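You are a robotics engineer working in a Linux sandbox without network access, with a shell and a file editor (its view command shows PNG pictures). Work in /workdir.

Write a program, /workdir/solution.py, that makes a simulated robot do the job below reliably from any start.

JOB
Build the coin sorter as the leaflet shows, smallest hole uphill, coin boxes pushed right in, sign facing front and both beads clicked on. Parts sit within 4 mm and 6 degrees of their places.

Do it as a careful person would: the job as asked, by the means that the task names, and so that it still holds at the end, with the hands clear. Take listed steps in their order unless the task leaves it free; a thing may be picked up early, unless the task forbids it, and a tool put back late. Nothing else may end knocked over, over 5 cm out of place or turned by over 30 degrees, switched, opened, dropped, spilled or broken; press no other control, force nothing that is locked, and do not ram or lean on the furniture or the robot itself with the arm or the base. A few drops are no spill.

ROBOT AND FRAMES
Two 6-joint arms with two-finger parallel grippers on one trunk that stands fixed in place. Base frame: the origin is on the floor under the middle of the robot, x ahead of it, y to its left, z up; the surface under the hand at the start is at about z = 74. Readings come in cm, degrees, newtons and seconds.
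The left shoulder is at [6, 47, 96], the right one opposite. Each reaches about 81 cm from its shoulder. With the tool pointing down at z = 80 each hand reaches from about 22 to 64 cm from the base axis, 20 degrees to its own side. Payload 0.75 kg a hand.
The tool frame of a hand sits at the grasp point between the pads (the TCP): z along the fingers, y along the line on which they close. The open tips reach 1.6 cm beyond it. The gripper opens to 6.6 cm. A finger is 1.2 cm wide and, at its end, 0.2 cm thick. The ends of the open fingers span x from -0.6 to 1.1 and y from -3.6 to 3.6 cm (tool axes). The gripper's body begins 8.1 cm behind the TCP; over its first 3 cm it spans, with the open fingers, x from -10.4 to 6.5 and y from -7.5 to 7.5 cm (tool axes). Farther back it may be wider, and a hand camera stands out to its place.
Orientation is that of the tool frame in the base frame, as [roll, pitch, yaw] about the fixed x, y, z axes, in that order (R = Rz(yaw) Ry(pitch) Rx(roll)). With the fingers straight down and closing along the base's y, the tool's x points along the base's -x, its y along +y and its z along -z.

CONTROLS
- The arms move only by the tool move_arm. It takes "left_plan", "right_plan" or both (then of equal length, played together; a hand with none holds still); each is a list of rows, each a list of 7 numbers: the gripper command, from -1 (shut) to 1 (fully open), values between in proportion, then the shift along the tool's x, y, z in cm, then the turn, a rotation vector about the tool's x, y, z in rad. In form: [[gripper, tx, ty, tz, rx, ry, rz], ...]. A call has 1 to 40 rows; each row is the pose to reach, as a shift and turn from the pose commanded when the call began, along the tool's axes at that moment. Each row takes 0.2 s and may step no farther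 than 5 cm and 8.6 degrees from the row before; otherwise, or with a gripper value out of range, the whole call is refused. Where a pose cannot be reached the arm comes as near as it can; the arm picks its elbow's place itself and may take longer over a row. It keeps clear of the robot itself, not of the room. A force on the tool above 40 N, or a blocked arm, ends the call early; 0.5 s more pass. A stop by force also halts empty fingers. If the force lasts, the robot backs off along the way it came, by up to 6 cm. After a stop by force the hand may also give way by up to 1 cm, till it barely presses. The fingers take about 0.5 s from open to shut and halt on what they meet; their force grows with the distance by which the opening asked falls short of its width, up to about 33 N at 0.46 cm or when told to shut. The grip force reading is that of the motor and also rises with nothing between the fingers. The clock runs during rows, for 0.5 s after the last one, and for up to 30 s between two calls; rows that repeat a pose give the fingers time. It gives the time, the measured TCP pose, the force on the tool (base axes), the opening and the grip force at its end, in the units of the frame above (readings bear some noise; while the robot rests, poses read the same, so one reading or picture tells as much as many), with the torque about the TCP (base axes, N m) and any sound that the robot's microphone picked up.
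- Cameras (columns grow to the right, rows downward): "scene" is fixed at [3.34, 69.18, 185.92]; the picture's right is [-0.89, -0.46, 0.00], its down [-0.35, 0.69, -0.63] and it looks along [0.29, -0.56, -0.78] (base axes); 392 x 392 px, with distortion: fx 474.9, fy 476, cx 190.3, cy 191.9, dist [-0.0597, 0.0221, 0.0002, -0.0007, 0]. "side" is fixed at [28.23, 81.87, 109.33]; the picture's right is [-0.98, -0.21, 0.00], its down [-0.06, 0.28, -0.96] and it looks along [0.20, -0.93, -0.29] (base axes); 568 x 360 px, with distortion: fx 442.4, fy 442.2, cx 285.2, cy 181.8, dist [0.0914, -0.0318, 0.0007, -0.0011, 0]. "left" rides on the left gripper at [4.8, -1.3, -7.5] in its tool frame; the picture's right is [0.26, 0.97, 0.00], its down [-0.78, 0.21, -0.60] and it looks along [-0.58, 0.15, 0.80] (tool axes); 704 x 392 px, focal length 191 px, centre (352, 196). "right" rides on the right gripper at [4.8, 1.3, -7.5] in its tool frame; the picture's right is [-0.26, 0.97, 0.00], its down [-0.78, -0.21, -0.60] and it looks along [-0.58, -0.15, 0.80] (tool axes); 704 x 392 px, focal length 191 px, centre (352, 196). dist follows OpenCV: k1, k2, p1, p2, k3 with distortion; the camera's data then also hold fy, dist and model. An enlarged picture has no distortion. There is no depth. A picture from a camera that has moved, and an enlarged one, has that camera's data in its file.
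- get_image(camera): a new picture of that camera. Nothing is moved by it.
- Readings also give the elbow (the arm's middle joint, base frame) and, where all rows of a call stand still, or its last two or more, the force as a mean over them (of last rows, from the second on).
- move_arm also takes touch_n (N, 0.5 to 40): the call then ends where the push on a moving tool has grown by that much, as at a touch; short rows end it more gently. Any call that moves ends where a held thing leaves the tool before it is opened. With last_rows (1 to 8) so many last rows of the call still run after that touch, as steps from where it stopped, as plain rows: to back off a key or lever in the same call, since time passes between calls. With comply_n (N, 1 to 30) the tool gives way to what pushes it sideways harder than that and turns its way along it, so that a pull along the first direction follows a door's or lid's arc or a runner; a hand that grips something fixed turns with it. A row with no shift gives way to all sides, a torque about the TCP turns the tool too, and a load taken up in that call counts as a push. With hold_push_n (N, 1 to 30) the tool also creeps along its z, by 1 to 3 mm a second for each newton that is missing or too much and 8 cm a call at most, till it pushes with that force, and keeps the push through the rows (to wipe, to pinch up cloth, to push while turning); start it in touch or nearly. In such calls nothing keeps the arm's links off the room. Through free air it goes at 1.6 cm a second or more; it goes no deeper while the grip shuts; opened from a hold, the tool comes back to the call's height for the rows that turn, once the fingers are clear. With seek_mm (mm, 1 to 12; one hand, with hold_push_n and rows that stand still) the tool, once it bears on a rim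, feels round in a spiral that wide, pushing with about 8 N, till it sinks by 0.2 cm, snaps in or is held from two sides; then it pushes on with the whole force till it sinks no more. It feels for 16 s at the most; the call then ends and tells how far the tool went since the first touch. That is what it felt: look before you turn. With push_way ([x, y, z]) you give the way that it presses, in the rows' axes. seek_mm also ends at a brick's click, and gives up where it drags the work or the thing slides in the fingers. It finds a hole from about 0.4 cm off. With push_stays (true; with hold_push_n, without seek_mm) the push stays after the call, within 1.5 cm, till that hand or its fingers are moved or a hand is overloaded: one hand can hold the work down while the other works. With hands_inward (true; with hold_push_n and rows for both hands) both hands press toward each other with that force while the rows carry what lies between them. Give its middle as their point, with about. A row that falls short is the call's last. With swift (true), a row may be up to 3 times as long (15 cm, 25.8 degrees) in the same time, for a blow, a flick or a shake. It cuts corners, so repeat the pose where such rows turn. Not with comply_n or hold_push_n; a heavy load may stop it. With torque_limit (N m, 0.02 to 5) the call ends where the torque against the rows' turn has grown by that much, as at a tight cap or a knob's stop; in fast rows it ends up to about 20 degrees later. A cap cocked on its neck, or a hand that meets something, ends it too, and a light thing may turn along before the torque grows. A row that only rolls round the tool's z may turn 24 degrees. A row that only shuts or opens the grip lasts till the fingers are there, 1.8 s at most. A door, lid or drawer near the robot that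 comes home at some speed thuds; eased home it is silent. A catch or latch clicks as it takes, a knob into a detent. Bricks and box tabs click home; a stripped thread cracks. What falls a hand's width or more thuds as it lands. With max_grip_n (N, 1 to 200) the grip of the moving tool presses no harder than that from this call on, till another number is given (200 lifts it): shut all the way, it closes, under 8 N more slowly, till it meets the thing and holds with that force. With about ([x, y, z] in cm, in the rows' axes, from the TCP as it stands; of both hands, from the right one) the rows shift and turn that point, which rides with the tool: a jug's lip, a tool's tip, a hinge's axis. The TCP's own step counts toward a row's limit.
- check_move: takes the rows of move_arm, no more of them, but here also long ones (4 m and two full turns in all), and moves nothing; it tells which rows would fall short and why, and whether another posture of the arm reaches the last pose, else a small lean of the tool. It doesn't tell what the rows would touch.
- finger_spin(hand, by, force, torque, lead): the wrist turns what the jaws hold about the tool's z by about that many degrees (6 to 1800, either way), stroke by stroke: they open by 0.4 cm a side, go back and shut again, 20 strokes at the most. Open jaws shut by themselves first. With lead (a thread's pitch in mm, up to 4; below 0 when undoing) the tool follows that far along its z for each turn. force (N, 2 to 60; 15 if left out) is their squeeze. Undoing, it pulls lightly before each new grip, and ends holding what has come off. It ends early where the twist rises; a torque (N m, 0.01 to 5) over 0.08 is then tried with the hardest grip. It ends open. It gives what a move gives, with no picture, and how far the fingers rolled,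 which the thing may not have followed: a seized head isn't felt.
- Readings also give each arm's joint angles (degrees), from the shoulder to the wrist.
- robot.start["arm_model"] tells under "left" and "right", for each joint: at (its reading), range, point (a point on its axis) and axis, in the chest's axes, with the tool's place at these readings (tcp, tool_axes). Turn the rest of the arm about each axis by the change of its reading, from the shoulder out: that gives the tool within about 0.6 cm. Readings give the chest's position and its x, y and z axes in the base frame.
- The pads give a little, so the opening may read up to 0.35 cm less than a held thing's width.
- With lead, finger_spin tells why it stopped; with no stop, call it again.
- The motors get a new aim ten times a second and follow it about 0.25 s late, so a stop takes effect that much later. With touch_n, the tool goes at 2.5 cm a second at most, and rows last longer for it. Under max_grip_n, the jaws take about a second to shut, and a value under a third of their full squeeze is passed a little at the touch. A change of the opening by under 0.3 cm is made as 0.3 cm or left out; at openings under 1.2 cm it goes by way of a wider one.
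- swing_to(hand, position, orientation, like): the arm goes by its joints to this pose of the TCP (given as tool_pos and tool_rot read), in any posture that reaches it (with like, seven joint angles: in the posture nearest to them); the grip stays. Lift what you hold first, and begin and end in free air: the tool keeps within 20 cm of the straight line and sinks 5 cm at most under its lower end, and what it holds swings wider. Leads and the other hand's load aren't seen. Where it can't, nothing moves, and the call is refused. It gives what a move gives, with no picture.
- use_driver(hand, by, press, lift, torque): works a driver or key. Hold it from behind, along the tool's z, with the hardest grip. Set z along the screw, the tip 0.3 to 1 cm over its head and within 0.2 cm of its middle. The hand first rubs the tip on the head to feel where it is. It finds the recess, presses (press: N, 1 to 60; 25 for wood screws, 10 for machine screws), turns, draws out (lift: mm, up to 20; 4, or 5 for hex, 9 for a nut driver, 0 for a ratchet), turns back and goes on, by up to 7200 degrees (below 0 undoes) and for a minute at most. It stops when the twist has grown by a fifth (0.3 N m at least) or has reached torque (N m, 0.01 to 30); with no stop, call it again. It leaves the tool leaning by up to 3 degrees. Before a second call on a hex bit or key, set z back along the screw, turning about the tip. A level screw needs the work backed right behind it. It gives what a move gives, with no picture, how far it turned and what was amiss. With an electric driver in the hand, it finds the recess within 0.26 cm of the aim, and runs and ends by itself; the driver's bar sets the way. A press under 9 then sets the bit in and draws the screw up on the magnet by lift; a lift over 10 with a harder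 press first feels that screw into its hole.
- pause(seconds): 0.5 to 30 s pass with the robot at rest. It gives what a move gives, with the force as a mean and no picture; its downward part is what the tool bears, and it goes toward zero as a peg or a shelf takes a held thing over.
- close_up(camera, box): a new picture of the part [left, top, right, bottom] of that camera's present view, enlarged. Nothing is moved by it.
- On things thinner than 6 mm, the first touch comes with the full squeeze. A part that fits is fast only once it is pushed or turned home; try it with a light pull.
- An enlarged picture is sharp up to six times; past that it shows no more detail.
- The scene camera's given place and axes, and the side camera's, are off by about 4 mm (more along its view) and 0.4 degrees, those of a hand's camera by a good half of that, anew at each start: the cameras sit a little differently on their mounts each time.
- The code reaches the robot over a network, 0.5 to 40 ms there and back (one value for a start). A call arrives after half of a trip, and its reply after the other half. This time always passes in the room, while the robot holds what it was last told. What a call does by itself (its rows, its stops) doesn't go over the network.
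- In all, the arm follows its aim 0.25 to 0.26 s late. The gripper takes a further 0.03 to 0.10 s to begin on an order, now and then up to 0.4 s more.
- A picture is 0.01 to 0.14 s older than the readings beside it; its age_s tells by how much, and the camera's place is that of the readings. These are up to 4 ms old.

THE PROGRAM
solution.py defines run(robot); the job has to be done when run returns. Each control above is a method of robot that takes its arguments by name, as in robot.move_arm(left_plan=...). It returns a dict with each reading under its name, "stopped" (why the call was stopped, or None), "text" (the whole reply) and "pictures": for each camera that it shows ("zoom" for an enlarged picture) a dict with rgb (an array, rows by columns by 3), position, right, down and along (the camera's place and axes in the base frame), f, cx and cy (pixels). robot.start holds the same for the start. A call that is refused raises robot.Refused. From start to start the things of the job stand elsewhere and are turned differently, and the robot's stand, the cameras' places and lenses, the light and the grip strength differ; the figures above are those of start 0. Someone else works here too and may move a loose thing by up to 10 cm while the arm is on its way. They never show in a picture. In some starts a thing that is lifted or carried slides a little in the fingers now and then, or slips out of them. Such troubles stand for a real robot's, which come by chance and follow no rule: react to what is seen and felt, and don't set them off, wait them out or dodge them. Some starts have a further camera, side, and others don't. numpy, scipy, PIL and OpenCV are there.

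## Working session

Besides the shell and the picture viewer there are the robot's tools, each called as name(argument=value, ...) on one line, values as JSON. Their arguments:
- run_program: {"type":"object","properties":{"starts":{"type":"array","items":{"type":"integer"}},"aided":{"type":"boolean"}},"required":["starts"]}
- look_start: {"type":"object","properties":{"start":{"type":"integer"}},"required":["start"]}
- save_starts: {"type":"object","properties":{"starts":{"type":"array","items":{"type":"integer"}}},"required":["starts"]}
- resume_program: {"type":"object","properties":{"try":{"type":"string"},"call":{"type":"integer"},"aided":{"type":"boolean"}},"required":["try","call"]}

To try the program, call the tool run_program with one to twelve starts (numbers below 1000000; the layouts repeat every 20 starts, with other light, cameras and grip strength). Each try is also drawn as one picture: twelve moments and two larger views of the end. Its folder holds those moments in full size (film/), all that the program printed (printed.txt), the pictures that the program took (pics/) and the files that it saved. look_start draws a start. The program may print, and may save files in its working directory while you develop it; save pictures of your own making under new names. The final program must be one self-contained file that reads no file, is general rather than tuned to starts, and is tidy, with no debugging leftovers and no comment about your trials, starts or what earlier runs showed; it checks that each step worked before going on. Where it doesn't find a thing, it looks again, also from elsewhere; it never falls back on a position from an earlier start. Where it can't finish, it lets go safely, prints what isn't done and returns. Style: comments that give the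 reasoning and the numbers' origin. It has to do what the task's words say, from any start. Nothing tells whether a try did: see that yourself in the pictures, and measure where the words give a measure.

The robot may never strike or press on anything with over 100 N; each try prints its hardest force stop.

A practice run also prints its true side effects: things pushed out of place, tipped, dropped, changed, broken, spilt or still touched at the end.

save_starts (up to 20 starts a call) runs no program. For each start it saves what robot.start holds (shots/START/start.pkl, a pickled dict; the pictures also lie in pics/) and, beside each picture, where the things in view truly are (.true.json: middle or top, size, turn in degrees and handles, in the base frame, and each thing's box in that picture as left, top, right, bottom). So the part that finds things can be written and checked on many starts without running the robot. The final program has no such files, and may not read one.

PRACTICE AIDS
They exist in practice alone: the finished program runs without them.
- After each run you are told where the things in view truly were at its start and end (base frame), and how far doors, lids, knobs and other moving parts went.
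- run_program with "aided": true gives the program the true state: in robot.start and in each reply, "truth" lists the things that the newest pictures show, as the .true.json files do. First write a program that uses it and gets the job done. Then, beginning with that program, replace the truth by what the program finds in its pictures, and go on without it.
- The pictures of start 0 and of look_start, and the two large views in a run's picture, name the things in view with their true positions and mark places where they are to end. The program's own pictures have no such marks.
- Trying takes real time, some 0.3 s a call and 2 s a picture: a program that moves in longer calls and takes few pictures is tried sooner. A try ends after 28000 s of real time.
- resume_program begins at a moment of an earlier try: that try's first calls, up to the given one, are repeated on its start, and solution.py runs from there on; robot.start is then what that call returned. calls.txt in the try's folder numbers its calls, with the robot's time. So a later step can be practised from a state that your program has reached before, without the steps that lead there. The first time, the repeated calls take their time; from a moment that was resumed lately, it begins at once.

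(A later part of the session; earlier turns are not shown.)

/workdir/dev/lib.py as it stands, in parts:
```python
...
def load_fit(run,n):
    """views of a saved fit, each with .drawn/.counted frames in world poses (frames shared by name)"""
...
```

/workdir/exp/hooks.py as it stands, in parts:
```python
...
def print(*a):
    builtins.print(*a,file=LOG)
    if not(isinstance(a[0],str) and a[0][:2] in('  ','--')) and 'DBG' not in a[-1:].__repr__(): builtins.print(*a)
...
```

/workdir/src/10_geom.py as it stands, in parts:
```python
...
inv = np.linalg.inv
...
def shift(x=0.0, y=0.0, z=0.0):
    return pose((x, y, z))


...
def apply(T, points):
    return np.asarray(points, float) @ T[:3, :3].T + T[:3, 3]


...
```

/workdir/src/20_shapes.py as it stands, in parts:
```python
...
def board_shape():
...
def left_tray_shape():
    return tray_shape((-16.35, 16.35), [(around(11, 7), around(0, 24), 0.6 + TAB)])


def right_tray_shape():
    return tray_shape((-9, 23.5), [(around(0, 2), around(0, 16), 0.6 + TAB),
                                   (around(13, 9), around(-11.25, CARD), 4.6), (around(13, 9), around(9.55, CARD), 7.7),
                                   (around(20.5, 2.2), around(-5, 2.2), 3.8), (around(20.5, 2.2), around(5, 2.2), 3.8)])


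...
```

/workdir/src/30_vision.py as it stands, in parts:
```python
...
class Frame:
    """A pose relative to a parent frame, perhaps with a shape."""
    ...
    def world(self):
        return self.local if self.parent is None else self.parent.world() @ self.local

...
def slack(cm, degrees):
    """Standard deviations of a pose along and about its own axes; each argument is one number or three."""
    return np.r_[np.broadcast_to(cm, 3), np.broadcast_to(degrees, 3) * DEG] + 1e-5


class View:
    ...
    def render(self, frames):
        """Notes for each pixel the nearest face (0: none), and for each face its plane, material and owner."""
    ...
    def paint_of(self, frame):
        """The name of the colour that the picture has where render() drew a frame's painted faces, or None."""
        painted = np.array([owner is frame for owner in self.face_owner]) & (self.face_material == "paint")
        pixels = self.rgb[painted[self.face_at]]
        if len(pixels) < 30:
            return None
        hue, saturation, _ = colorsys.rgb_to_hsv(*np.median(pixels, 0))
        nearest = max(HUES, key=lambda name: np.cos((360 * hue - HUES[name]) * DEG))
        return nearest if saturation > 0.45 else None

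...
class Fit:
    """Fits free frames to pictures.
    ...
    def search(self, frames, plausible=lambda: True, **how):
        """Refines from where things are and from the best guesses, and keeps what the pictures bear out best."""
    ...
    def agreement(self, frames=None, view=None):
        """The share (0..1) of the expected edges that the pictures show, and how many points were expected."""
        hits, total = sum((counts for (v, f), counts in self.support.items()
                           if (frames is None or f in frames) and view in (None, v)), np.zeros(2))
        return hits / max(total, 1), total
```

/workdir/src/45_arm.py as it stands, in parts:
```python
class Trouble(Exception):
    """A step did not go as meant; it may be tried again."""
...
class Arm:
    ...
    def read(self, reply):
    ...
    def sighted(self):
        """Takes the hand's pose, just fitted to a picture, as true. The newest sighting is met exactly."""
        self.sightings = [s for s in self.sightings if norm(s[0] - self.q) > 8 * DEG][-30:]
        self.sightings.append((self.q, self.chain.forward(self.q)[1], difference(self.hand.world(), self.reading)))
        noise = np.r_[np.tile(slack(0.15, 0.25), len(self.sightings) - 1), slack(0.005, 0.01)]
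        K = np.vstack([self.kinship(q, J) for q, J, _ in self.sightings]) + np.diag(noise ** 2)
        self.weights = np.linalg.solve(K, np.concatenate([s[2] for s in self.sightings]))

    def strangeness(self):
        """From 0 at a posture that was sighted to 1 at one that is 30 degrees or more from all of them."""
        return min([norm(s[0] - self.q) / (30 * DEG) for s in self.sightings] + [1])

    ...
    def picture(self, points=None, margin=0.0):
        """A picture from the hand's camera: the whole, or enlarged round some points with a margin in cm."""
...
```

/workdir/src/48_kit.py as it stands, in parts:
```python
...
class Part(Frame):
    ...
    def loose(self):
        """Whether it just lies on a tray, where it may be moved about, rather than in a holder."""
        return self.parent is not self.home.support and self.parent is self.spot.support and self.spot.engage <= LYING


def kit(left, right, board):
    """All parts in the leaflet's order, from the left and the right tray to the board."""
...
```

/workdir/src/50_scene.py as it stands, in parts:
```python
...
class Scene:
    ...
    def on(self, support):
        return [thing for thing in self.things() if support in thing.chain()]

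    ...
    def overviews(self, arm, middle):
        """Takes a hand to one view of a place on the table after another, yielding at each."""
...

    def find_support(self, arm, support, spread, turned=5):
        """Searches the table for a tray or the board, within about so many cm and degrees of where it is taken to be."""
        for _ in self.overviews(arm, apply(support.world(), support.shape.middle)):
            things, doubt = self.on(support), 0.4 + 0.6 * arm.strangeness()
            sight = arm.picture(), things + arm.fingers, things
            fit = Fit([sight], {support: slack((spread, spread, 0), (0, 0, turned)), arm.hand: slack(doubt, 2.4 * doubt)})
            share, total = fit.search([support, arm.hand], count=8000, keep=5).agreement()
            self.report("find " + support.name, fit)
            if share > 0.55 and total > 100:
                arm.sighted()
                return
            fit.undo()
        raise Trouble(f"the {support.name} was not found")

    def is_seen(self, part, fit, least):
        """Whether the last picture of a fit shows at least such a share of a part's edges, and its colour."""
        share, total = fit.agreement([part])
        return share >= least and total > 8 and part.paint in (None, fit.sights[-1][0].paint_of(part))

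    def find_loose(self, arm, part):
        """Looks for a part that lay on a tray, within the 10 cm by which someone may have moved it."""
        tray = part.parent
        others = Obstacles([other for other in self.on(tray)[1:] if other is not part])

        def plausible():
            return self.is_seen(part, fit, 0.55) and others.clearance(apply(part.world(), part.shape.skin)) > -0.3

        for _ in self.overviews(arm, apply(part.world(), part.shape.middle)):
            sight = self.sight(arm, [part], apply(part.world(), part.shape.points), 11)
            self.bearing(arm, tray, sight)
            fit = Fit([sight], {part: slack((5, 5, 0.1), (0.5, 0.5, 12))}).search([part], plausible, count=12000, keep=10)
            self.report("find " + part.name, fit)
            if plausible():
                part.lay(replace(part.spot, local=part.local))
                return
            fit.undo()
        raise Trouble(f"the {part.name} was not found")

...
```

View /workdir/pics/a.png

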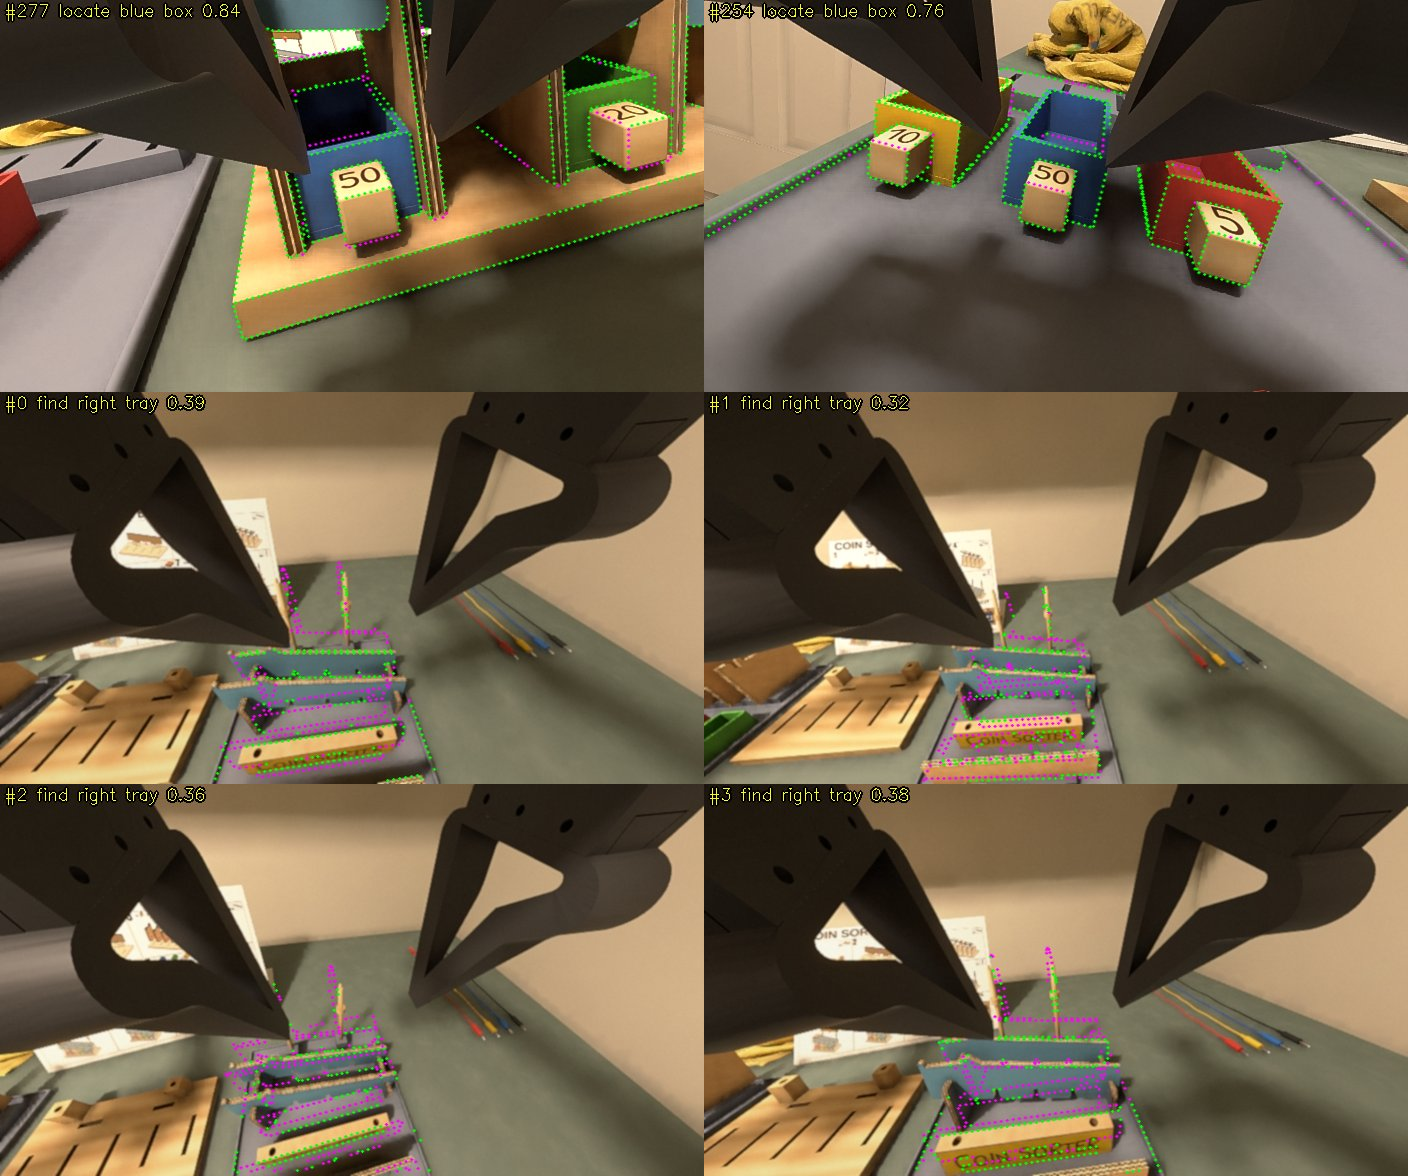

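```bash
cd /workdir && cat > dev/t12.py <<'E'
exec(open('/workdir/dev/lib.py').read())
# colours of painted parts on the tray, and of the tray, in all saved 'find left tray' / 'locate' fits
import re,collections
rows=collections.defaultdict(list)
for d in sorted(glob.glob('/workdir/runs/0[23]*start*')):
    try: L=open(d+'/log.txt').read()
    except Exception: continue
    run=d.split('/')[-1]; seen=set()
    for n,what in re.findall(r'#(\d+) (find left tray|locate \w+ box|locate \w+ bead)',L):
        if what in seen: continue
        seen.add(what)
        try: what,views,F=load_fit(run,int(n))
        except Exception as e: continue
        v=views[-1]; v.render(v.drawn)
        for name in F:
            if ('box' in name or 'bead' in name or name=='left tray') and (name in what or 'find' in what):
                painted=np.array([o is F[name] for o in v.face_owner])&(v.face_material==('tray' if 'tray' in name else 'paint')); px=v.rgb[painted[v.face_at]]
                if len(px)>30: rows[name.split()[0] if 'box' in name else name.split()[1]].append(np.array(colorsys.rgb_to_hsv(*np.median(px,0)))*[360,1,1])
for k,r in rows.items():
    r=np.array(r); 
    if k in('red','bead'): r[:,0]=(r[:,0]+180)%360-180
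    print(k,len(r),'hue',np.percentile(r[:,0],[0,10,50,90,100]),'sat',np.percentile(r[:,1],[0,10,50,90,100]),'val',np.percentile(r[:,2],[0,50,100]))
print(np.array(rows['tray']))
E
time python3 dev/t12.py; grep -h "find" runs/030_*/log.txt | cut -c1-170; cat runs/030_start14/printed.txt | head -20; ls runs/030_start14
```

```text
tray 23 hue [ 12.     17.718  26.897 240.    352.5  ] sat [0.017 0.031 0.083 0.216 0.22 ] val [ 97. 112. 161.]
green 37 hue [  5.51   86.772  96.     99.611 102.414] sat [0.591 0.638 0.674 0.726 0.776] val [ 47.  91. 143.]
blue 35 hue [ 42.424 215.476 217.895 218.78  220.   ] sat [0.419 0.441 0.521 0.584 0.697] val [ 53. 101. 142.]
yellow 31 hue [37.143 37.447 40.141 43.182 45.224] sat [0.217 0.727 0.799 0.837 0.879] val [121. 176. 241.]
red 31 hue [-143.65     4.848    6.122    7.706    7.826] sat [0.506 0.671 0.748 0.827 0.893] val [ 52. 127. 162.]
bead 47 hue [ 2.4    4.028  6.404  9.489 11.429] sat [0.484 0.642 0.69  0.778 0.832] val [ 67. 200. 250.]
[[120.      0.026 117.   ]
 [ 26.897   0.218 133.   ]
 [ 20.      0.083 108.   ]
 [240.      0.033 120.   ]
 [ 20.      0.188 112.   ]
 [ 37.143   0.184 114.   ]
 [120.      0.017 116.   ]
 [ 26.897   0.218 133.   ]
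 [ 18.      0.089 112.   ]
 [240.      0.036 112.   ]
 [ 20.      0.188 112.   ]
 [ 12.      0.045 110.   ]
 [ 26.897   0.22  132.   ]
 [ 20.      0.083 108.   ]
 [ 22.857   0.189 111.   ]
 [ 12.      0.046 109.   ]
 [ 24.545   0.21  105.   ]
 [352.5     0.05  161.   ]
 [350.      0.055 109.   ]
 [ 17.647   0.114 149.   ]
 [ 40.      0.031  97.   ]
 [240.      0.036 111.   ]
 [ 20.      0.104 115.   ]]
  #0 find right tray 0.83/603 right t[ 7.25 3.82 -0.  -0.  -0.  -1.1 ] right h[ 0.09 -0.06 -0.23 -0.85 0.5  0.03]
  #1 find board 0.96/159 board[ 7.8  4.28 0.  -0.  0.  1.58] right h[ 0.17 -0.04 -0.05 0.23 -0.16 0.35]
  #2 find board 0.94/208 board[ 0.08 0.03 -0.  -0.  0.  -0.46] left ha[ 0.27 -0.85 -0.55 -0.24 -0.3 -4.01]
  #3 find left tray 0.85/517 left tr[ 7.35 3.96 -0.  -0.  -0.  0.17] left ha[-0.01 -0.13 -0.41 0.38 0.53 0.06]
  #294 find board 0.85/554 board[-0.2 -0.04 -0.  0.  -0.  0.48] right h[-0.04 -0.  -0.1 -0.  0.49 0.12]
  #298 find board 0.85/545 board[-0.03 0.01 -0.  -0.  -0.  0.06] right h[-0.01 -0.  -0.04 -0.11 -0.05 0.04]
  #302 find board 0.85/546 board[-0.1 -0.05 -0.  0.  -0.  0.03] right h[-0.  0.  0.  0.03 0.12 -0.01]
  #306 find board 0.84/550 board[-0.05 -0.05 -0.  0.  -0.  0.18] right h[-0.01 0.  -0.02 0.15 0.2 -0.04]
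  #310 find board 0.83/545 board[-0.01 0.01 -0.  -0.  0.  0.09] right h[-0.  -0.  -0.01 -0.09 -0.06 0.03]
  #0 find right tray 0.85/670 right t[-1.62 -1.25 -0.  -0.  0.  7.38] right h[-0.15 0.04 -0.34 -1.42 -0.94 2.23]
  #1 find board 0.97/227 board[-1.73 -0.84 0.  -0.  0.  1.56] right h[ 0.05 -0.01 0.2  0.19 -0.08 0.33]
  #2 find board 0.88/192 board[ 0.  -0.05 -0.  0.  -0.  -0.17] left ha[ 0.33 0.3 -0.44 1.67 2.77 -3.6 ]
  #3 find left tray 0.82/639 left tr[-2.28 -1.46 0.  0.  -0.  0.64] left ha[ 0.07 0.05 0.33 0.82 0.42 -0.17]
  #0 find right tray 0.39/663 right t[-1.67 -1.49 0.  -0.  0.  4.02] right h[-0.03 0.03 0.01 -5.58 -1.98 2.76]
  #1 find right tray 0.40/591 right t[ 1.27 -3.2  0.  -0.  0.  5.5 ] right h[-0.11 0.08 -0.23 -2.32 -4.66 2.47]
  #2 find right tray 0.89/581 right t[-6.92 -3.07 -0.  -0.  0.  5.45] right h[-0.16 0.1 -0.24 -3.92 -0.04 1.77]
  #3 find board 0.95/265 board[-6.69 -0.74 0.  -0.  -0.  2.77] right h[-0.12 -0.07 0.02 -0.81 0.06 1.26]
  #4 find board 0.88/251 board[ 0.01 0.01 0.  -0.  0.  -0.2 ] left ha[-0.03 -0.2 -0.12 -3.48 0.38 -1.13]
  #5 find left tray 0.81/715 left tr[-7.06 -0.8 -0.  -0.  0.  1.61] left ha[-0.15 0.06 -0.05 -1.2 -0.11 0.71]
  #593 find board 0.86/694 board[-0.23 0.35 -0.  -0.  -0.  0.08] right h[-0.05 -0.02 -0.12 -0.33 0.01 0.16]
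  #676 find board 0.75/507 board[ 0.15 -0.04 -0.  0.  -0.  1.08] left ha[-0.07 -0.01 -0.15 0.35 -0.08 -0.04]
  #723 find board 0.79/559 board[-0.07 0.38 -0.  -0.  -0.  -0.05] left ha[-0.07 -0.  -0.14 0.19 0.73 -0.09]
  #736 find board 0.79/540 board[ 0.06 0.12 -0.  -0.  -0.  0.12] left ha[-0.1 -0.  -0.19 0.02 0.14 -0. ]
  #744 find board 0.79/564 board[ 0.02 0.17 -0.  -0.  -0.  0.04] left ha[-0.07 -0.  -0.14 0.12 0.19 -0.05]
  #752 find board 0.78/547 board[ 0.01 0.04 -0.  -0.  -0.  0.17] left ha[-0.07 -0.  -0.14 0.09 0.13 -0.03]
  #761 find board 0.78/547 board[-0.07 0.12 -0.  -0.  -0.  -0.06] left ha[-0.05 -0.  -0.1  0.19 0.19 -0.1 ]
  #0 find right tray 0.39/567 right t[-0.28 4.29 -0.  0.  0.  -2.95] right h[ 0.33 -0.07 0.73 1.48 -6.55 -1.18]
  #1 find right tray 0.32/547 right t[ 7.55 7.25 0.  0.  0.  -4.33] right h[-0.82 -0.13 -1.52 0.21 -8.54 -1.11]
  #2 find right tray 0.36/556 right t[-3.05 4.55 -0.  0.  0.  -1.14] right h[ 0.08 -0.08 0.72 0.95 -3.11 -0.37]
  #3 find right tray 0.38/542 right t[-3.37 3.55 0.  0.  -0.  -3.54] right h[-0.48 -0.1 -0.77 0.14 2.54 -0.95]
  #0 find right tray 0.79/707 right t[ 2.33 -1.73 -0.  0.  0.  -2.94] right h[-0.03 0.04 -0.21 0.44 -0.08 -0.88]
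  #1 find board 0.90/190 board[ 3.24 -1.12 0.  0.  0.  -0.17] right h[ 0.04 0.06 0.  0.66 0.21 -0.48]
  #2 find board 0.90/208 board[ 0.  0.07 -0.  -0.  0.  0.18] left ha[-0.67 -0.44 -0.11 -3.07 0.85 4.86]
  #3 find left tray 0.81/669 left tr[ 2.74 -0.61 -0.  -0.  -0.  1. ] left ha[-0.05 0.  -0.34 -1.03 0.13 0.58]
  #283 find board 0.81/530 board[ 0.1 -0.33 -0.  0.  -0.  0.15] right h[-0.05 0.02 -0.16 0.21 0.46 -0.06]
  #287 find board 0.81/535 board[-0.03 -0.03 -0.  0.  -0.  0.08] right h[-0.  0.  -0.01 0.01 0.1 -0. ]
  #291 find board 0.81/538 board[ 0.04 -0.09 -0.  0.  -0.  0.02] right h[-0.01 0.  -0.02 -0.02 0.07 0.01]
  #295 find board 0.81/539 board[-0.02 0.  -0.  -0.  -0.  -0.08] right h[-0.01 0.  -0.03 -0.07 0.01 0.02]
  #299 find board 0.81/540 board[ 0.01 -0.09 -0.  0.  -0.  0.09] right h[-0.01 0.  -0.03 0.13 0.08 -0.04]
  #0 find right tray 0.82/565 right t[ 7.8  4.61 -0.  -0.  -0.  1.6 ] right h[ 0.14 -0.08 -0.12 -3.09 1.84 1.42]
  #1 find board 0.97/159 board[ 7.74 4.55 -0.  -0.  -0.  1.27] right h[ 0.1 -0.04 -0.28 -0.66 0.58 0.55]
  #2 find board 0.91/188 board[ 0.05 -0.05 -0.  -0.  -0.  -0.09] left ha[ 0.63 -0.01 -0.61 -0.32 2.48 -0.83]
  #3 find left tray 0.82/532 left tr[ 6.88 4.03 -0.  -0.  -0.  0.76] left ha[ 0.03 -0.12 -0.28 0.31 1.3  0.24]
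  #526 find board 0.85/671 board[ 0.24 -0.02 -0.  0.  -0.  0.72] right h[-0.04 0.01 -0.22 -0.09 0.62 0.19]
  #535 find board 0.85/664 board[ 0.17 -0.02 0.  -0.  -0.  0.3 ] right h[ 0.01 0.  0.01 -0.05 0.01 0.03]
  #547 find board 0.85/664 board[ 0.03 -0.01 -0.  0.  -0.  0.33] right h[-0.03 0.  -0.1 -0.07 0.14 0.04]
  #555 find board 0.85/656 board[ 0.02 -0.01 -0.  0.  0.  0.2 ] right h[-0.01 0.  -0.02 0.11 -0.04 -0.03]
  #565 find board 0.85/654 board[ 0.03 -0.11 -0.  0.  -0.  0.18] right h[-0.01 0.  -0.04 0.12 0.13 -0.03]
  #0 find right tray 0.91/585 right t[-1.74 4.04 -0.  -0.  -0.  -2.09] right h[-0.06 -0.08 -0.11 -2.04 0.05 0.2 ]
  #1 find board 0.94/203 board[-1.13 3.46 -0.  0.  -0.  -1.69] right h[-0.22 -0.07 -0.54 0.06 0.66 -0.32]
  #2 find board 0.94/251 board[-0.05 0.02 -0.  -0.  -0.  0. ] left ha[-0.56 0.14 0.1  0.8  0.39 -0.43]
  #3 find left tray 0.86/662 left tr[-1.85 3.39 -0.  -0.  -0.  -1.58] left ha[-0.13 -0.06 -0.24 0.2  0.7 -0.38]
  #0 find right tray 0.84/674 right t[ 2.89 -0.42 -0.  0.  -0.  -0.7 ] right h[ 0.05 0.01 -0.04 1.26 1.73 -0.58]
  #1 find board 0.97/188 board[ 3.13 -0.91 -0.  0.  0.  -0.38] right h[ 0.  0.05 -0.09 0.64 0.62 -0.52]
  #2 find board 0.88/191 board[ 0.  -0.05 -0.  0.  -0.  -0.22] left ha[ 0.16 0.34 -0.77 2.55 1.52 -4.85]
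  #3 find left tray 0.84/713 left tr[ 2.35 -1.57 0.  0.  -0.  -1.27] left ha[ 0.05 0.02 -0.01 0.97 0.89 -0.66]
  #278 find board 0.88/543 board[-0.02 -0.18 -0.  0.  -0.  0.16] right h[-0.03 0.01 -0.07 0.26 0.49 -0.06]
  #282 find board 0.89/546 board[-0.03 -0.07 -0.  0.  -0.  0.08] right h[-0.01 0.  -0.03 0.06 0.06 -0.02]
  #286 find board 0.89/545 board[-0.04 0.01 0.  -0.  -0.  0.01] right h[ 0.  -0.  0.  -0.09 0.04 0.03]
  #290 find board 0.89/545 board[-0.03 -0.05 -0.  0.  -0.  0.12] right h[-0.01 0.  -0.03 0.07 0.06 -0.02]
  #294 find board 0.88/549 board[-0.04 -0.02 -0.  -0.  -0.  -0. ] right h[-0.01 0.  -0.02 -0.08 -0.05 0.02]
TROUBLE the right tray was not found
Not done: stop wall, rib 5, rib 4, rib 3, rib 2, rib 1, ramp, back rail, front rail, slot block, green box, blue box, yellow box, red box, left post, right post, sign, right bead, left bead.
calls.txt
film
film.png
fit000.pkl
fit001.pkl
fit002.pkl
fit003.pkl
log.txt
o000_0.jpg
o001_0.jpg
o002_0.jpg
o003_0.jpg
pics
printed.txt
solution.py
start.json
real	0m59.078s
user	0m53.940s
sys	0m2.179s
```

```bash
cd /workdir && cat > dev/t13.py <<'E'
exec(open('/workdir/dev/lib.py').read())
import re
def setup(run,n,prior):
    what,views,F=load_fit(run,n); v=views[0]
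    L,R,B=Frame('left tray',shape=left_tray_shape()),Frame('right tray',None,prior,right_tray_shape()),Frame('board',shape=board_shape())
    things=[R]+[p for p in kit(L,R,B) if p.parent is R]
    fingers=[f for f in v.drawn if f.name=='finger']; H=fingers[0].world()@shift(y=3.3); cam=inv(H)@v.camera.local
    hand=Frame('hand',None,v.read@inv(cam)); v.camera=Frame('cam',hand,cam)
    fingers=[Frame('finger',hand,inv(H)@f.world(),f.shape) for f in fingers]
    return v,hand,R,things,fingers
def trial(run,n,prior,spread,count,again,doubt=1):
    v,hand,R,things,fingers=setup(run,n,prior); t=time.time(); sight=(v,things+fingers,things)
    fit=Fit([sight],{R:slack((spread,spread,0),(0,0,5)),hand:slack(doubt,2.4*doubt)})
    share=fit.search([R,hand],count=count,keep=5).agreement()[0]
    for k in range(again):
        if share>.55: break
        share=fit.search([R,hand],count=count,keep=5).agreement()[0]
    return share,R.local[:2,3],time.time()-t
if __name__=='__main__':
  for run,n in [('030_start14',k) for k in range(4)]+[('030_start12',k) for k in range(3)]:
    for prior,spread,count,again in ((shift(40,-40,74),7,8000,0),(shift(40,-40,74),7,8000,2),(shift(33,-40,74),5,8000,0)):
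        r=[trial(run,n,prior,spread,count,again) for _ in range(3)]
        print(run,n,prior[:2,3],spread,count,again,' '.join('%.2f %s %.1fs'%x for x in r),flush=True)
E
time python3 dev/t13.py
```

```text
030_start14 0 [ 40. -40.] 7 8000 0 0.37 [ 38.702 -35.105] 0.8s 0.80 [ 32.473 -36.653] 0.8s 0.35 [ 39.007 -35.44 ] 0.8s
030_start14 0 [ 40. -40.] 7 8000 2 0.40 [ 39.512 -35.56 ] 2.1s 0.41 [ 39.585 -35.312] 2.1s 0.42 [ 39.627 -35.612] 2.2s
030_start14 0 [ 33. -40.] 5 8000 0 0.81 [ 32.297 -36.74 ] 0.8s 0.82 [ 32.324 -36.71 ] 0.8s 0.81 [ 32.325 -36.75 ] 0.8s
030_start14 1 [ 40. -40.] 7 8000 0 0.33 [ 42.822 -35.963] 0.8s 0.34 [ 46.955 -34.186] 0.8s 0.35 [ 42.197 -36.856] 0.8s
030_start14 1 [ 40. -40.] 7 8000 2 0.33 [ 42.224 -36.081] 2.2s 0.32 [ 42.582 -36.251] 2.2s 0.35 [ 46.858 -32.419] 2.2s
030_start14 1 [ 33. -40.] 5 8000 0 0.80 [ 32.088 -36.667] 0.8s 0.80 [ 32.064 -36.68 ] 0.8s 0.80 [ 32.074 -36.791] 0.8s
030_start14 2 [ 40. -40.] 7 8000 0 0.37 [ 37.572 -36.5  ] 0.8s 0.34 [ 37.373 -35.872] 0.8s 0.28 [ 42.561 -33.895] 0.9s
030_start14 2 [ 40. -40.] 7 8000 2 0.83 [ 32.343 -36.643] 1.5s 0.70 [ 32.51 -36.13] 1.5s 0.83 [ 32.315 -36.636] 1.4s
030_start14 2 [ 33. -40.] 5 8000 0 0.83 [ 32.191 -36.698] 0.8s 0.82 [ 32.153 -36.813] 0.8s 0.84 [ 32.195 -36.682] 0.8s
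030_start14 3 [ 40. -40.] 7 8000 0 0.37 [ 37.966 -34.818] 0.8s 0.37 [ 37.567 -35.354] 0.8s 0.24 [ 41.763 -34.795] 0.9s
030_start14 3 [ 40. -40.] 7 8000 2 0.37 [ 38.022 -35.062] 2.1s 0.33 [ 46.998 -35.257] 2.2s 0.83 [ 32.462 -36.981] 2.1s
030_start14 3 [ 33. -40.] 5 8000 0 0.83 [ 32.341 -37.076] 0.8s 0.84 [ 32.326 -37.065] 0.7s 0.84 [ 32.349 -37.051] 0.7s
030_start12 0 [ 40. -40.] 7 8000 0 0.40 [ 37.918 -43.209] 0.8s 0.89 [ 33.02  -43.101] 0.8s 0.90 [ 32.966 -42.991] 0.8s
030_start12 0 [ 40. -40.] 7 8000 2 0.90 [ 33.016 -43.013] 0.8s 0.90 [ 33.002 -43.027] 1.5s 0.90 [ 33.002 -42.968] 2.1s
030_start12 0 [ 33. -40.] 5 8000 0 0.89 [ 32.846 -43.006] 0.8s 0.90 [ 32.866 -42.942] 0.8s 0.91 [ 32.882 -42.993] 0.8s
030_start12 1 [ 40. -40.] 7 8000 0 0.40 [ 41.13  -42.318] 0.8s 0.41 [ 40.902 -43.55 ] 0.8s 0.39 [ 48.561 -44.514] 0.8s
030_start12 1 [ 40. -40.] 7 8000 2 0.34 [ 44.088 -43.347] 2.2s 0.42 [ 40.936 -40.995] 2.2s 0.41 [ 48.09  -44.696] 2.2s
030_start12 1 [ 33. -40.] 5 8000 0 0.90 [ 32.363 -42.593] 0.8s 0.90 [ 32.296 -42.581] 0.8s 0.89 [ 32.347 -42.636] 0.8s
030_start12 2 [ 40. -40.] 7 8000 0 0.91 [ 32.989 -43.107] 0.9s 0.90 [ 32.944 -43.135] 0.9s 0.89 [ 32.975 -43.135] 0.9s
030_start12 2 [ 40. -40.] 7 8000 2 0.89 [ 32.985 -43.152] 0.9s 0.89 [ 33.019 -43.144] 0.9s 0.91 [ 32.944 -43.117] 0.8s
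030_start12 2 [ 33. -40.] 5 8000 0 0.89 [ 32.797 -43.061] 0.8s 0.89 [ 32.87  -43.111] 0.8s 0.89 [ 32.813 -43.046] 0.8s
real	1m28.056s
user	1m44.070s
sys	0m1.119s
```

```bash
cd /workdir && python3 - <<'E'
import re
p='src/50_scene.py'; s=open(p).read()
old=s[s.index('    def find_support('):s.index('    def is_seen(')]
new='''    def find_support(self, arm, support, spread, turned=5):
        """Searches the table for a tray or the board, within about so many cm and degrees of where it is taken to be."""
        expected, things = support.local, self.on(support)
        for _ in self.overviews(arm, apply(expected, support.shape.middle)):
            sight = arm.picture(), things + arm.fingers, things
            hand, doubt, finds = arm.hand.local, 0.4 + 0.6 * arm.strangeness(), []
            free = {support: slack((spread, spread, 0), (0, 0, turned)), arm.hand: slack(doubt, 2.4 * doubt)}
            # A search goes by the edges that are in view from where it starts, so it is started from several places.
            for x, y in itertools.product((0, -spread, spread), repeat=2):
                support.local, arm.hand.local = shift(x, y) @ expected, hand
                fit = Fit([sight], free).search([support, arm.hand], count=8000, keep=5)
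                self.report("find " + support.name, fit)
                share, total = fit.agreement()
                finds.append((share * (total > 100), support.local, arm.hand.local))
                if finds[-1][0] > 0.72:
                    break
            share, support.local, arm.hand.local = max(finds, key=lambda find: find[0])
            if share > 0.55:   # a right fit shows 0.7 to 0.9 of its edges, a wrong one about 0.4
                return arm.sighted()
            support.local, arm.hand.local = expected, hand
        raise Trouble(f"the {support.name} was not found")

'''
s=s.replace(old,new)
old=s[s.index('    def is_seen('):s.index('    def find_loose(')]
new='''    def is_seen(self, part, fit, least):
        """Whether a fit's last picture shows at least such a share of a part's edges and, on a tray, its colour."""
        share, total = fit.agreement([part])
        coloured = not (part.paint and part.loose()) or fit.sights[-1][0].paint_of(part) == part.paint
        return share >= least and total > 8 and coloured

'''
s=s.replace(old,new); open(p,'w').write(s)
p='src/30_vision.py'; s=open(p).read()
s=s.replace("return nearest if saturation > 0.45 else None","return nearest if saturation > 0.3 else None   # the grey trays stay under 0.25, the paints over 0.4")
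open(p,'w').write(s)
E
awk '/== left bead/{f=1} f' runs/030_start3/log.txt | cut -c1-200 | head -60
```

```text
== left bead left lean 50 [0.  0.  1.1] to [ 6.9   7.5  18.18]
  #515 bearing 0.70/320 left ha[ 0.13 -0.13 0.03 -0.16 -0.12 -0.42] left tr[-0.  0.01 0.  -0.  0.  -0.04]
  #516 locate left bead 0.72/306 left ha[-0.03 0.02 -0.07 0.13 0.18 0.03] left be[ 0.08 0.01 0.01 -0.05 0.36 0. ] left bead 0.97/54
  #517 bearing 0.76/260 left ha[0.01 0.07 0.01 0.07 0.07 0.03] left tr[ 0.01 -0.01 0.  0.  -0.  0.03]
  #518 locate left bead 0.77/246 left ha[ 0.03 0.04 -0.06 0.22 0.01 0.17] left be[-0.02 0.03 0.  -0.07 -0.2  0.04] left bead 0.96/58
pinch miss [-0.03 -0.06  0.03]
opening 1.67
stations [array([-15.99, -17.07,  19.22]), array([-28.52,  -1.22,  10.98])]
  #519 bearing 0.87/377 right h[ 0.42 0.47 0.05 0.64 -0.81 1.09] board[ 0.02 -0.  0.  -0.  0.  0.04]
  #520 bearing 0.85/320 right h[ 0.03 0.  0.04 -0.44 0.12 -0.2 ] board[-0.  -0.  0.  -0.  -0.  -0.01]
  #521 search left bead 0.80/713 left ha[ 0.38 -0.23 -0.23 0.38 -0.41 0.58] pads[ 0.09 -0.02 -0.2  0.41 2.03 -0.36] left bead 0.78/163
  #522 work left bead 0.87/1757 left ha[-0.01 -0.  0.01 0.  0.04 -0.02] pads[-0.02 0.03 0.05 -0.12 -0.91 0.1 ] left bead 0.87/162
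  #523 bearing 0.83/219 right h[-0.02 -0.01 0.01 0.09 0.01 -0.24] board[-0.01 0.  -0.  0.  -0.  -0.07]
  #524 bearing 0.91/236 right h[ 0.14 -0.1 -0.07 -0.26 -0.06 0.14] board[ 0.  0.05 -0.  -0.  -0.  -0.02]
  #525 work left bead 0.85/1463 left ha[ 0.01 0.03 0.02 0.22 -0.01 0.19] pads[ 0.01 0.03 -0.01 0.06 0.55 0.04] left bead 0.78/199
settled [ 0.01 -0.05 -0.06]
 in 0.82 [0.08 0.   0.25]
 in 0.62 [ 0.06 -0.   -0.  ]
press 6 [ 0.06 0.  -0.12 -0.38 0.06 0.38] force [-5.0, 4.2, 12.1] 1.67
press 8 [ 0.06 -0.05 -0.35 -0.35 0.21 0.31] force [4.4, -1.8, 16.9] 1.67
press 10 [-0.  -0.02 -0.79 -0.27 0.88 0.6 ] force [-2.5, 2.9, 17.2] 1.6
press 12 [-0.04 -0.05 -0.81 -0.21 0.78 0.35] force [-4.7, 2.2, 19.5] 1.56
press 14 [-0.01 -0.05 -0.83 -0.42 1.14 0.59] force [-11.8, 9.2, 21.9] 1.56
press 16 [ 0.  -0.05 -0.85 -0.42 1.14 0.59] force [-7.7, 7.2, 25.4] 1.56
press 18 [ 0.04 -0.05 -0.88 -0.44 1.19 0.82] force [-0.2, 1.0, 32.6] 1.56
press 20 [ 0.05 -0.08 -0.88 -0.6  1.03 0.47] force [1.4, -0.3, 35.6] 1.56
   TEXT 1390 ['stopped in row 4 (left hand): the force on the tool passed its limit at 40 N (the readings are from after the stop); the commanded pose is now the measured one']
Mishap: the left arm was stopped: stopped in row 4 (left hand): the force on the tool passed its limit at 40 N (the readings are from after the stop); the commanded pose is now the measured one.
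  #526 find board 0.85/671 board[ 0.24 -0.02 -0.  0.  -0.  0.72] right h[-0.04 0.01 -0.22 -0.09 0.62 0.19]
stations [array([-15.99, -17.07,  19.22]), array([-28.52,  -1.22,  10.98])]
  #527 bearing 0.78/228 right h[-0.12 0.07 0.13 -0.02 0.23 -0.31] board[-0.07 -0.04 -0.  0.  -0.  -0.04]
  #528 bearing 0.79/224 right h[-0.13 -0.05 0.54 -0.03 -0.05 -0.44] board[-0.11 -0.1  0.  0.  -0.  -0.26]
  #529 search left bead 0.83/601 left ha[-0.03 0.01 0.06 -0.4  0.19 -0.59] pads[-0.26 0.02 -0.54 -0.19 1.3  0.29] left bead 0.75/129
  #530 work left bead 0.85/1337 left ha[-0.  0.05 0.1  0.23 -0.05 0.08] pads[-0.09 -0.  -0.11 -0.43 0.57 0.58] left bead 0.84/123
  #531 bearing 0.95/188 right h[ 0.03 -0.09 -0.4 -0.13 0.03 0.08] board[ 0.04 0.12 -0.  -0.  -0.  -0.01]
  #532 bearing 0.84/196 right h[-0.12 -0.06 -0.  -0.06 0.12 0.08] board[-0.04 0.02 -0.  -0.  -0.  -0.01]
  #533 search left bead 0.77/412 left ha[ 0.08 0.02 -0.26 -0.04 0.21 -0.34] pads[-0.3  0.03 0.02 -0.05 -1.41 0.06] left bead 0.63/134
  #534 work left bead 0.83/1205 left ha[-0.  0.01 -0.  0.05 0.11 -0.12] pads[ 0.08 0.05 -0.01 -0.19 -0.07 0.19] left bead 0.65/118
settled [-0.01  0.03  0.13]
 in 0.82 [ 0.07 -0.05 -0.01]
 in 0.62 [-0.06 -0.14  0.19]
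press 6 [-0.  0.01 -0.09 -0.15 0.5  0.28] force [4.9, -3.0, 16.7] 1.56
press 8 [ 0.04 -0.01 -0.11 -0.33 0.42 0.38] force [1.9, 0.3, 19.5] 1.56
press 10 [ 0.06 -0.01 -0.13 -0.38 0.52 0.41] force [-6.8, 6.1, 21.1] 1.56
press 12 [ 0.02 -0.02 -0.15 -0.47 0.67 0.36] force [-10.1, 7.2, 24.6] 1.56
press 14 [ 0.05 -0.03 -0.17 -0.53 0.77 0.4 ] force [-12.4, 9.8, 25.9] 1.56
press 16 [ 0.09 0.  -0.2 -0.66 1.02 0.81] force [-6.5, 7.0, 29.4] 1.56
press 18 [ 0.09 -0.03 -0.21 -0.73 0.93 0.68] force [-4.1, 4.1, 34.7] 1.56
   TEXT 1423 ['stopped in row 4 (left hand): the force on the tool passed its limit at 40 N (the readings are from after the stop); the commanded pose is now the measured one']
Mishap: the left arm was stopped: stopped in row 4 (left hand): the force on the tool passed its limit at 40 N (the readings are from after the stop); the commanded pose is now the measured one.
  #535 find board 0.85/664 board[ 0.17 -0.02 0.  -0.  -0.  0.3 ] right h[ 0.01 0.  0.01 -0.05 0.01 0.03]
stations [array([-15.99, -17.07,  19.22]), array([-28.52,  -1.22,  10.98])]
  #536 bearing 0.85/216 right h[-0.05 0.02 0.1 -0.15 0.1 -0.23] board[-0.05 -0.02 0.  0.  -0.  -0.16]
  #537 bearing 0.91/225 right h[ 0.  0.02 0.15 -0.03 -0.03 -0.12] board[-0.01 -0.03 0.  0.  -0.  -0.08]
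  #538 search left bead 0.84/520 left ha[ 0.  0.1  0.11 -0.02 -0.28 0.21] pads[ 0.2 -0.02 0.  -0.01 5.92 0.09] left bead 0.88/106
  #539 work left bead 0.87/1262 left ha[-0.02 -0.02 -0.02 -0.09 0.02 0.04] pads[-0.03 0.01 0.02 -0.08 -0.2  0.15] left bead 0.92/106
  #540 bearing 0.93/224 right h[ 0.07 -0.03 -0.12 -0.05 -0.09 0.05] board[ 0.03 0.06 -0.  -0.  0.  0.01]
  #541 bearing 0.87/214 right h[-0.06 -0.03 0.03 -0.07 0.06 -0.05] board[-0.03 0.01 -0.  -0.  -0.  -0.07]
  #542 search left bead 0.83/471 left ha[ 0.15 0.08 -0.01 0.18 -0.21 -0.05] pads[-0.01 -0.12 0.07 -0.01 1.42 0.1 ] left bead 0.76/97
  #543 work left bead 0.86/1263 left ha[-0.01 -0.  0.01 -0.02 0.03 -0.02] pads[ 0.01 -0.1 -0.02 0.01 -0.2  0.08] left bead 0.79/97
```

```bash
cd /workdir && awk '/== right bead/{f=1} f' runs/030_start12/log.txt | grep -v bearing | cut -c1-200 | head -70; tail -30 runs/030_start12/printed.txt | cut -c1-200
```

```text
== right bead right lean 50 [0.  0.  1.1] to [ 6.9  -7.5  18.18]
  #713 locate right bead 0.74/339 right h[ 0.01 -0.06 -0.07 -0.16 0.03 -0.02] right b[-0.09 -0.05 -0.05 0.09 -0.23 0.05] right bead 0.95/48
  #715 locate right bead 0.65/273 right h[ 0.01 -0.03 0.01 -0.08 -0.02 -0.04] right b[ 0.02 -0.03 -0.04 0.06 0.15 -0.1 ] right bead 0.93/40
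pinch miss [0.14 0.16 0.05]
opening 1.66
stations [array([-17.21,  18.74,  14.86]), array([-4.03, 33.03, 13.17])]
  #718 search right bead 0.81/792 right h[-0.02 -0.11 -0.07 0.01 -0.22 0.92] pads[-0.06 -0.04 -0.07 0.2  0.41 -0.19] right bead 0.69/211
  #719 work right bead 0.88/1359 right h[ 0.  0.04 0.01 0.09 -0.14 -0.09] pads[ 0.  -0.01 0.03 0.23 -0.47 -0.37] right bead 0.93/209
  #722 work right bead 0.83/1483 right h[-0.05 0.03 -0.01 0.02 0.2  0.02] pads[-0.05 -0.04 0.07 0.03 -0.03 0.02] right bead 0.68/237
settled [ 0.03 -0.06 -0.02]
 in 0.82 [-0.07  0.01  0.08]
 in 0.62 [-0.08  0.    0.03]
press 6 [-0.03 0.08 -0.11 0.23 0.35 -0.16] force [-2.0, -1.3, 13.0] 1.66
press 8 [-0.03 0.09 -0.13 0.28 0.47 -0.21] force [0.3, -1.1, 16.2] 1.66
press 10 [-0.03 0.07 -0.78 0.01 1.15 -0.22] force [1.8, 0.7, 14.6] 1.59
press 12 [-0.06 0.09 -0.82 0.18 1.08 -0.12] force [-1.7, -0.2, 18.1] 1.59
press 14 [-0.05 0.1 -0.83 0.4  1.37 -0.55] force [4.9, 0.0, 24.3] 1.59
press 16 [-0.07 0.1 -0.85 0.45 1.49 -0.6 ] force [-3.5, -1.6, 25.3] 1.59
press 18 [-0.07 0.09 -0.87 0.59 1.8 -0.72] force [-9.1, -4.2, 26.2] 1.59
press 20 [-0.06 0.1 -0.86 0.56 1.75 -0.8 ] force [-5.8, -3.2, 31.0] 1.59
press 22 [-0.05 0.1 -0.87 0.71 1.83 -0.75] force [-4.7, -2.0, 33.5] 1.59
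press 24 [-0.04 0.1 -0.89 0.9  2.04 -1.05] force [-7.0, -4.2, 35.7] 1.59
   TEXT 2065 ['stopped in row 4 (right hand): the force on the tool passed its limit at 40 N (the readings are from after the stop); the commanded pose is now the measured one']
Mishap: the right arm was stopped: stopped in row 4 (right hand): the force on the tool passed its limit at 40 N (the readings are from after the stop); the commanded pose is now the measured one.
  #723 find board 0.79/559 board[-0.07 0.38 -0.  -0.  -0.  -0.05] left ha[-0.07 -0.  -0.14 0.19 0.73 -0.09]
stations [array([-17.21,  18.74,  14.86]), array([-4.03, 33.03, 13.17])]
  #726 search right bead 0.76/881 right h[-0.17 0.35 0.19 0.34 -0.03 -0.08] pads[-0.36 -0.04 -0.63 -0.39 6.55 0.56] right bead 0.50/176
  #727 search right bead 0.79/879 right h[ 0.01 -0.  0.02 -0.04 -0.09 -0.06] pads[ -0.09 -0.04 -0.08 -0.28 -13.65  0.3 ] right bead 0.67/185
  #728 work right bead 0.85/1422 right h[-0.01 -0.07 -0.06 -0.08 0.17 0.11] pads[-0.02 -0.04 0.03 -0.19 -0.13 0.21] right bead 0.70/185
  #731 search right bead 0.84/901 right h[ 0.04 0.06 0.07 -0.3 -0.09 -0.16] pads[ 0.05 0.03 -0.1 -0.06 1.38 -0.02] right bead 0.79/172
  #732 work right bead 0.85/1486 right h[ 0.03 -0.04 -0.06 -0.04 0.04 0.05] pads[-0.02 0.01 0.02 -0.14 -0.05 0.02] right bead 0.89/171
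  #735 work right bead 0.84/1383 right h[ 0.03 0.02 -0.14 0.13 0.31 0.15] pads[-0.07 -0.06 0.07 0.05 -0.73 -0.07] right bead 0.77/205
settled [-0.03 -0.01  0.02]
 in 0.82 [ 0.02 -0.06  0.08]
 in 0.62 [ 0.02 -0.02  0.27]
press 6 [ 0.03 0.04 -0.04 0.33 0.03 -0.08] force [4.7, 0.5, 15.5] 1.57
press 8 [ 0.02 0.02 -0.08 0.65 0.56 -0.64] force [-7.2, -3.4, 16.3] 1.57
press 10 [ 0.04 0.05 -0.08 0.74 0.52 -0.45] force [-7.0, -3.4, 19.1] 1.57
press 12 [ 0.04 0.05 -0.11 0.74 0.52 -0.55] force [-2.7, -2.5, 25.6] 1.57
press 14 [ 0.03 0.04 -0.13 0.85 0.8 -0.88] force [-2.0, -2.2, 27.3] 1.57
press 16 [ 0.05 0.06 -0.13 0.92 0.69 -0.75] force [-5.7, -2.9, 29.8] 1.57
press 18 [ 0.06 0.07 -0.14 1.04 0.72 -0.79] force [-9.4, -4.8, 31.0] 1.57
press 20 [ 0.08 0.08 -0.18 1.27 1.03 -1.35] force [-5.8, -4.2, 36.5] 1.57
press 22 [ 0.1  0.09 -0.18 1.42 1.13 -1.52] force [-5.8, -4.7, 38.2] 1.57
   TEXT 2108 ['stopped in row 3 (right hand): the force on the tool passed its limit at 40 N (the readings are from after the stop); the commanded pose is now the measured one']
Mishap: the right arm was stopped: stopped in row 3 (right hand): the force on the tool passed its limit at 40 N (the readings are from after the stop); the commanded pose is now the measured one.
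  #736 find board 0.79/540 board[ 0.06 0.12 -0.  -0.  -0.  0.12] left ha[-0.1 -0.  -0.19 0.02 0.14 -0. ]
stations [array([-17.21,  18.74,  14.86]), array([-4.03, 33.03, 13.17])]
  #739 search right bead 0.84/885 right h[-0.07 -0.02 0.1 -0.25 -0.13 -0.1 ] pads[ 0.02 -0.02 0.02 -0.47 -0.55 0.44] right bead 0.77/181
  #740 work right bead 0.88/1441 right h[ 0.03 0.02 0.03 0.04 -0.07 0.03] pads[ 0.01 -0.03 -0.03 -0.28 0.5  0.21] right bead 0.90/182
  #743 work right bead 0.83/1320 right h[ 0.03 -0.03 -0.04 -0.14 0.02 0.08] pads[-0.01 -0.06 0.02 0.16 -0.02 -0.11] right bead 0.87/203
settled [0.03 0.03 0.12]
 in 0.82 [-0.06 -0.05  0.01]
 in 0.62 [-0.04  0.07  0.19]
press 6 [ 0.05 0.03 -0.06 0.17 0.19 -0.5 ] force [-4.5, -2.5, 13.6] 1.57
press 8 [ 0.04 0.02 -0.08 0.26 0.41 -0.7 ] force [-7.3, -3.3, 17.0] 1.57
press 10 [ 0.03 0.05 -0.09 0.38 0.43 -0.54] force [-6.1, -3.6, 19.5] 1.57
press 12 [ 0.01 0.07 -0.11 0.53 0.53 -0.51] force [-11.3, -5.2, 21.8] 1.57
press 14 [ 0.02 0.05 -0.15 0.55 0.6 -0.64] force [-4.9, -3.5, 27.0] 1.57
press 16 [ 0.05 0.06 -0.16 0.73 0.77 -0.84] force [-6.0, -4.5, 29.9] 1.57
press 18 [ 0.07 0.09 -0.17 0.82 0.73 -0.85] force [-1.5, -1.9, 33.2] 1.57
press 20 [ 0.07 0.09 -0.18 1.06 1.05 -1.21] force [-9.5, -6.4, 33.8] 1.57
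press 22 [ 0.09 0.12 -0.16 1.06 1.05 -1.11] force [-5.9, -5.6, 38.1] 1.57
   TEXT 2148 ['stopped in row 2 (right hand): the force on the tool passed its limit at 40 N (the readings are from after the stop); the commanded pose is now the measured one']
Mishap: the right arm was stopped: stopped in row 2 (right hand): the force on the tool passed its limit at 40 N (the readings are from after the stop); the commanded pose is now the measured one.
  #744 find board 0.79/564 board[ 0.02 0.17 -0.  -0.  -0.  0.04] left ha[-0.07 -0.  -0.14 0.12 0.19 -0.05]
stations [array([-17.21,  18.74,  14.86]), array([-4.03, 33.03, 13.17])]
  #747 search right bead 0.83/893 right h[-0.02 -0.01 0.12 0.15 -0.15 0.13] pads[ 0.06 -0.03 -0.14 0.03 1.34 0.09] right bead 0.71/183
  #748 work right bead 0.88/1477 right h[-0.02 0.02 -0.01 0.08 0.01 -0.08] pads[-0.01 -0.02 0.03 -0.03 -0.33 -0.02] right bead 0.91/183
  #751 work right bead 0.87/1460 right h[ 0.  -0.01 -0.07 -0.09 0.05 -0.08] pads[-0.04 -0.04 0.07 -0.04 -0.46 -0. ] right bead 0.93/184
Mishap: the sign does not sit right.
Mishap: the sign does not go in.
Mishap: the right arm was stopped: stopped in row 4 (right hand): the force on the tool passed its limit at 40 N (the readings are from after the stop); the commanded pose is now the measured one.
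Mishap: the right arm was stopped: stopped in row 3 (right hand): the force on the tool passed its limit at 40 N (the readings are from after the stop); the commanded pose is now the measured one.
Mishap: the right arm was stopped: stopped in row 2 (right hand): the force on the tool passed its limit at 40 N (the readings are from after the stop); the commanded pose is now the measured one.
Mishap: the right arm was stopped: stopped in row 3 (right hand): the force on the tool passed its limit at 40 N (the readings are from after the stop); the commanded pose is now the measured one.
Mishap: the right arm was stopped: stopped in row 2 (right hand): the force on the tool passed its limit at 40 N (the readings are from after the stop); the commanded pose is now the measured one.
Mishap: the right arm was stopped: stopped in row 3 (right hand): the force on the tool passed its limit at 40 N (the readings are from after the stop); the commanded pose is now the measured one.
TROUBLE the right bead could not be brought to its place
Not done: right bead, left bead.
```

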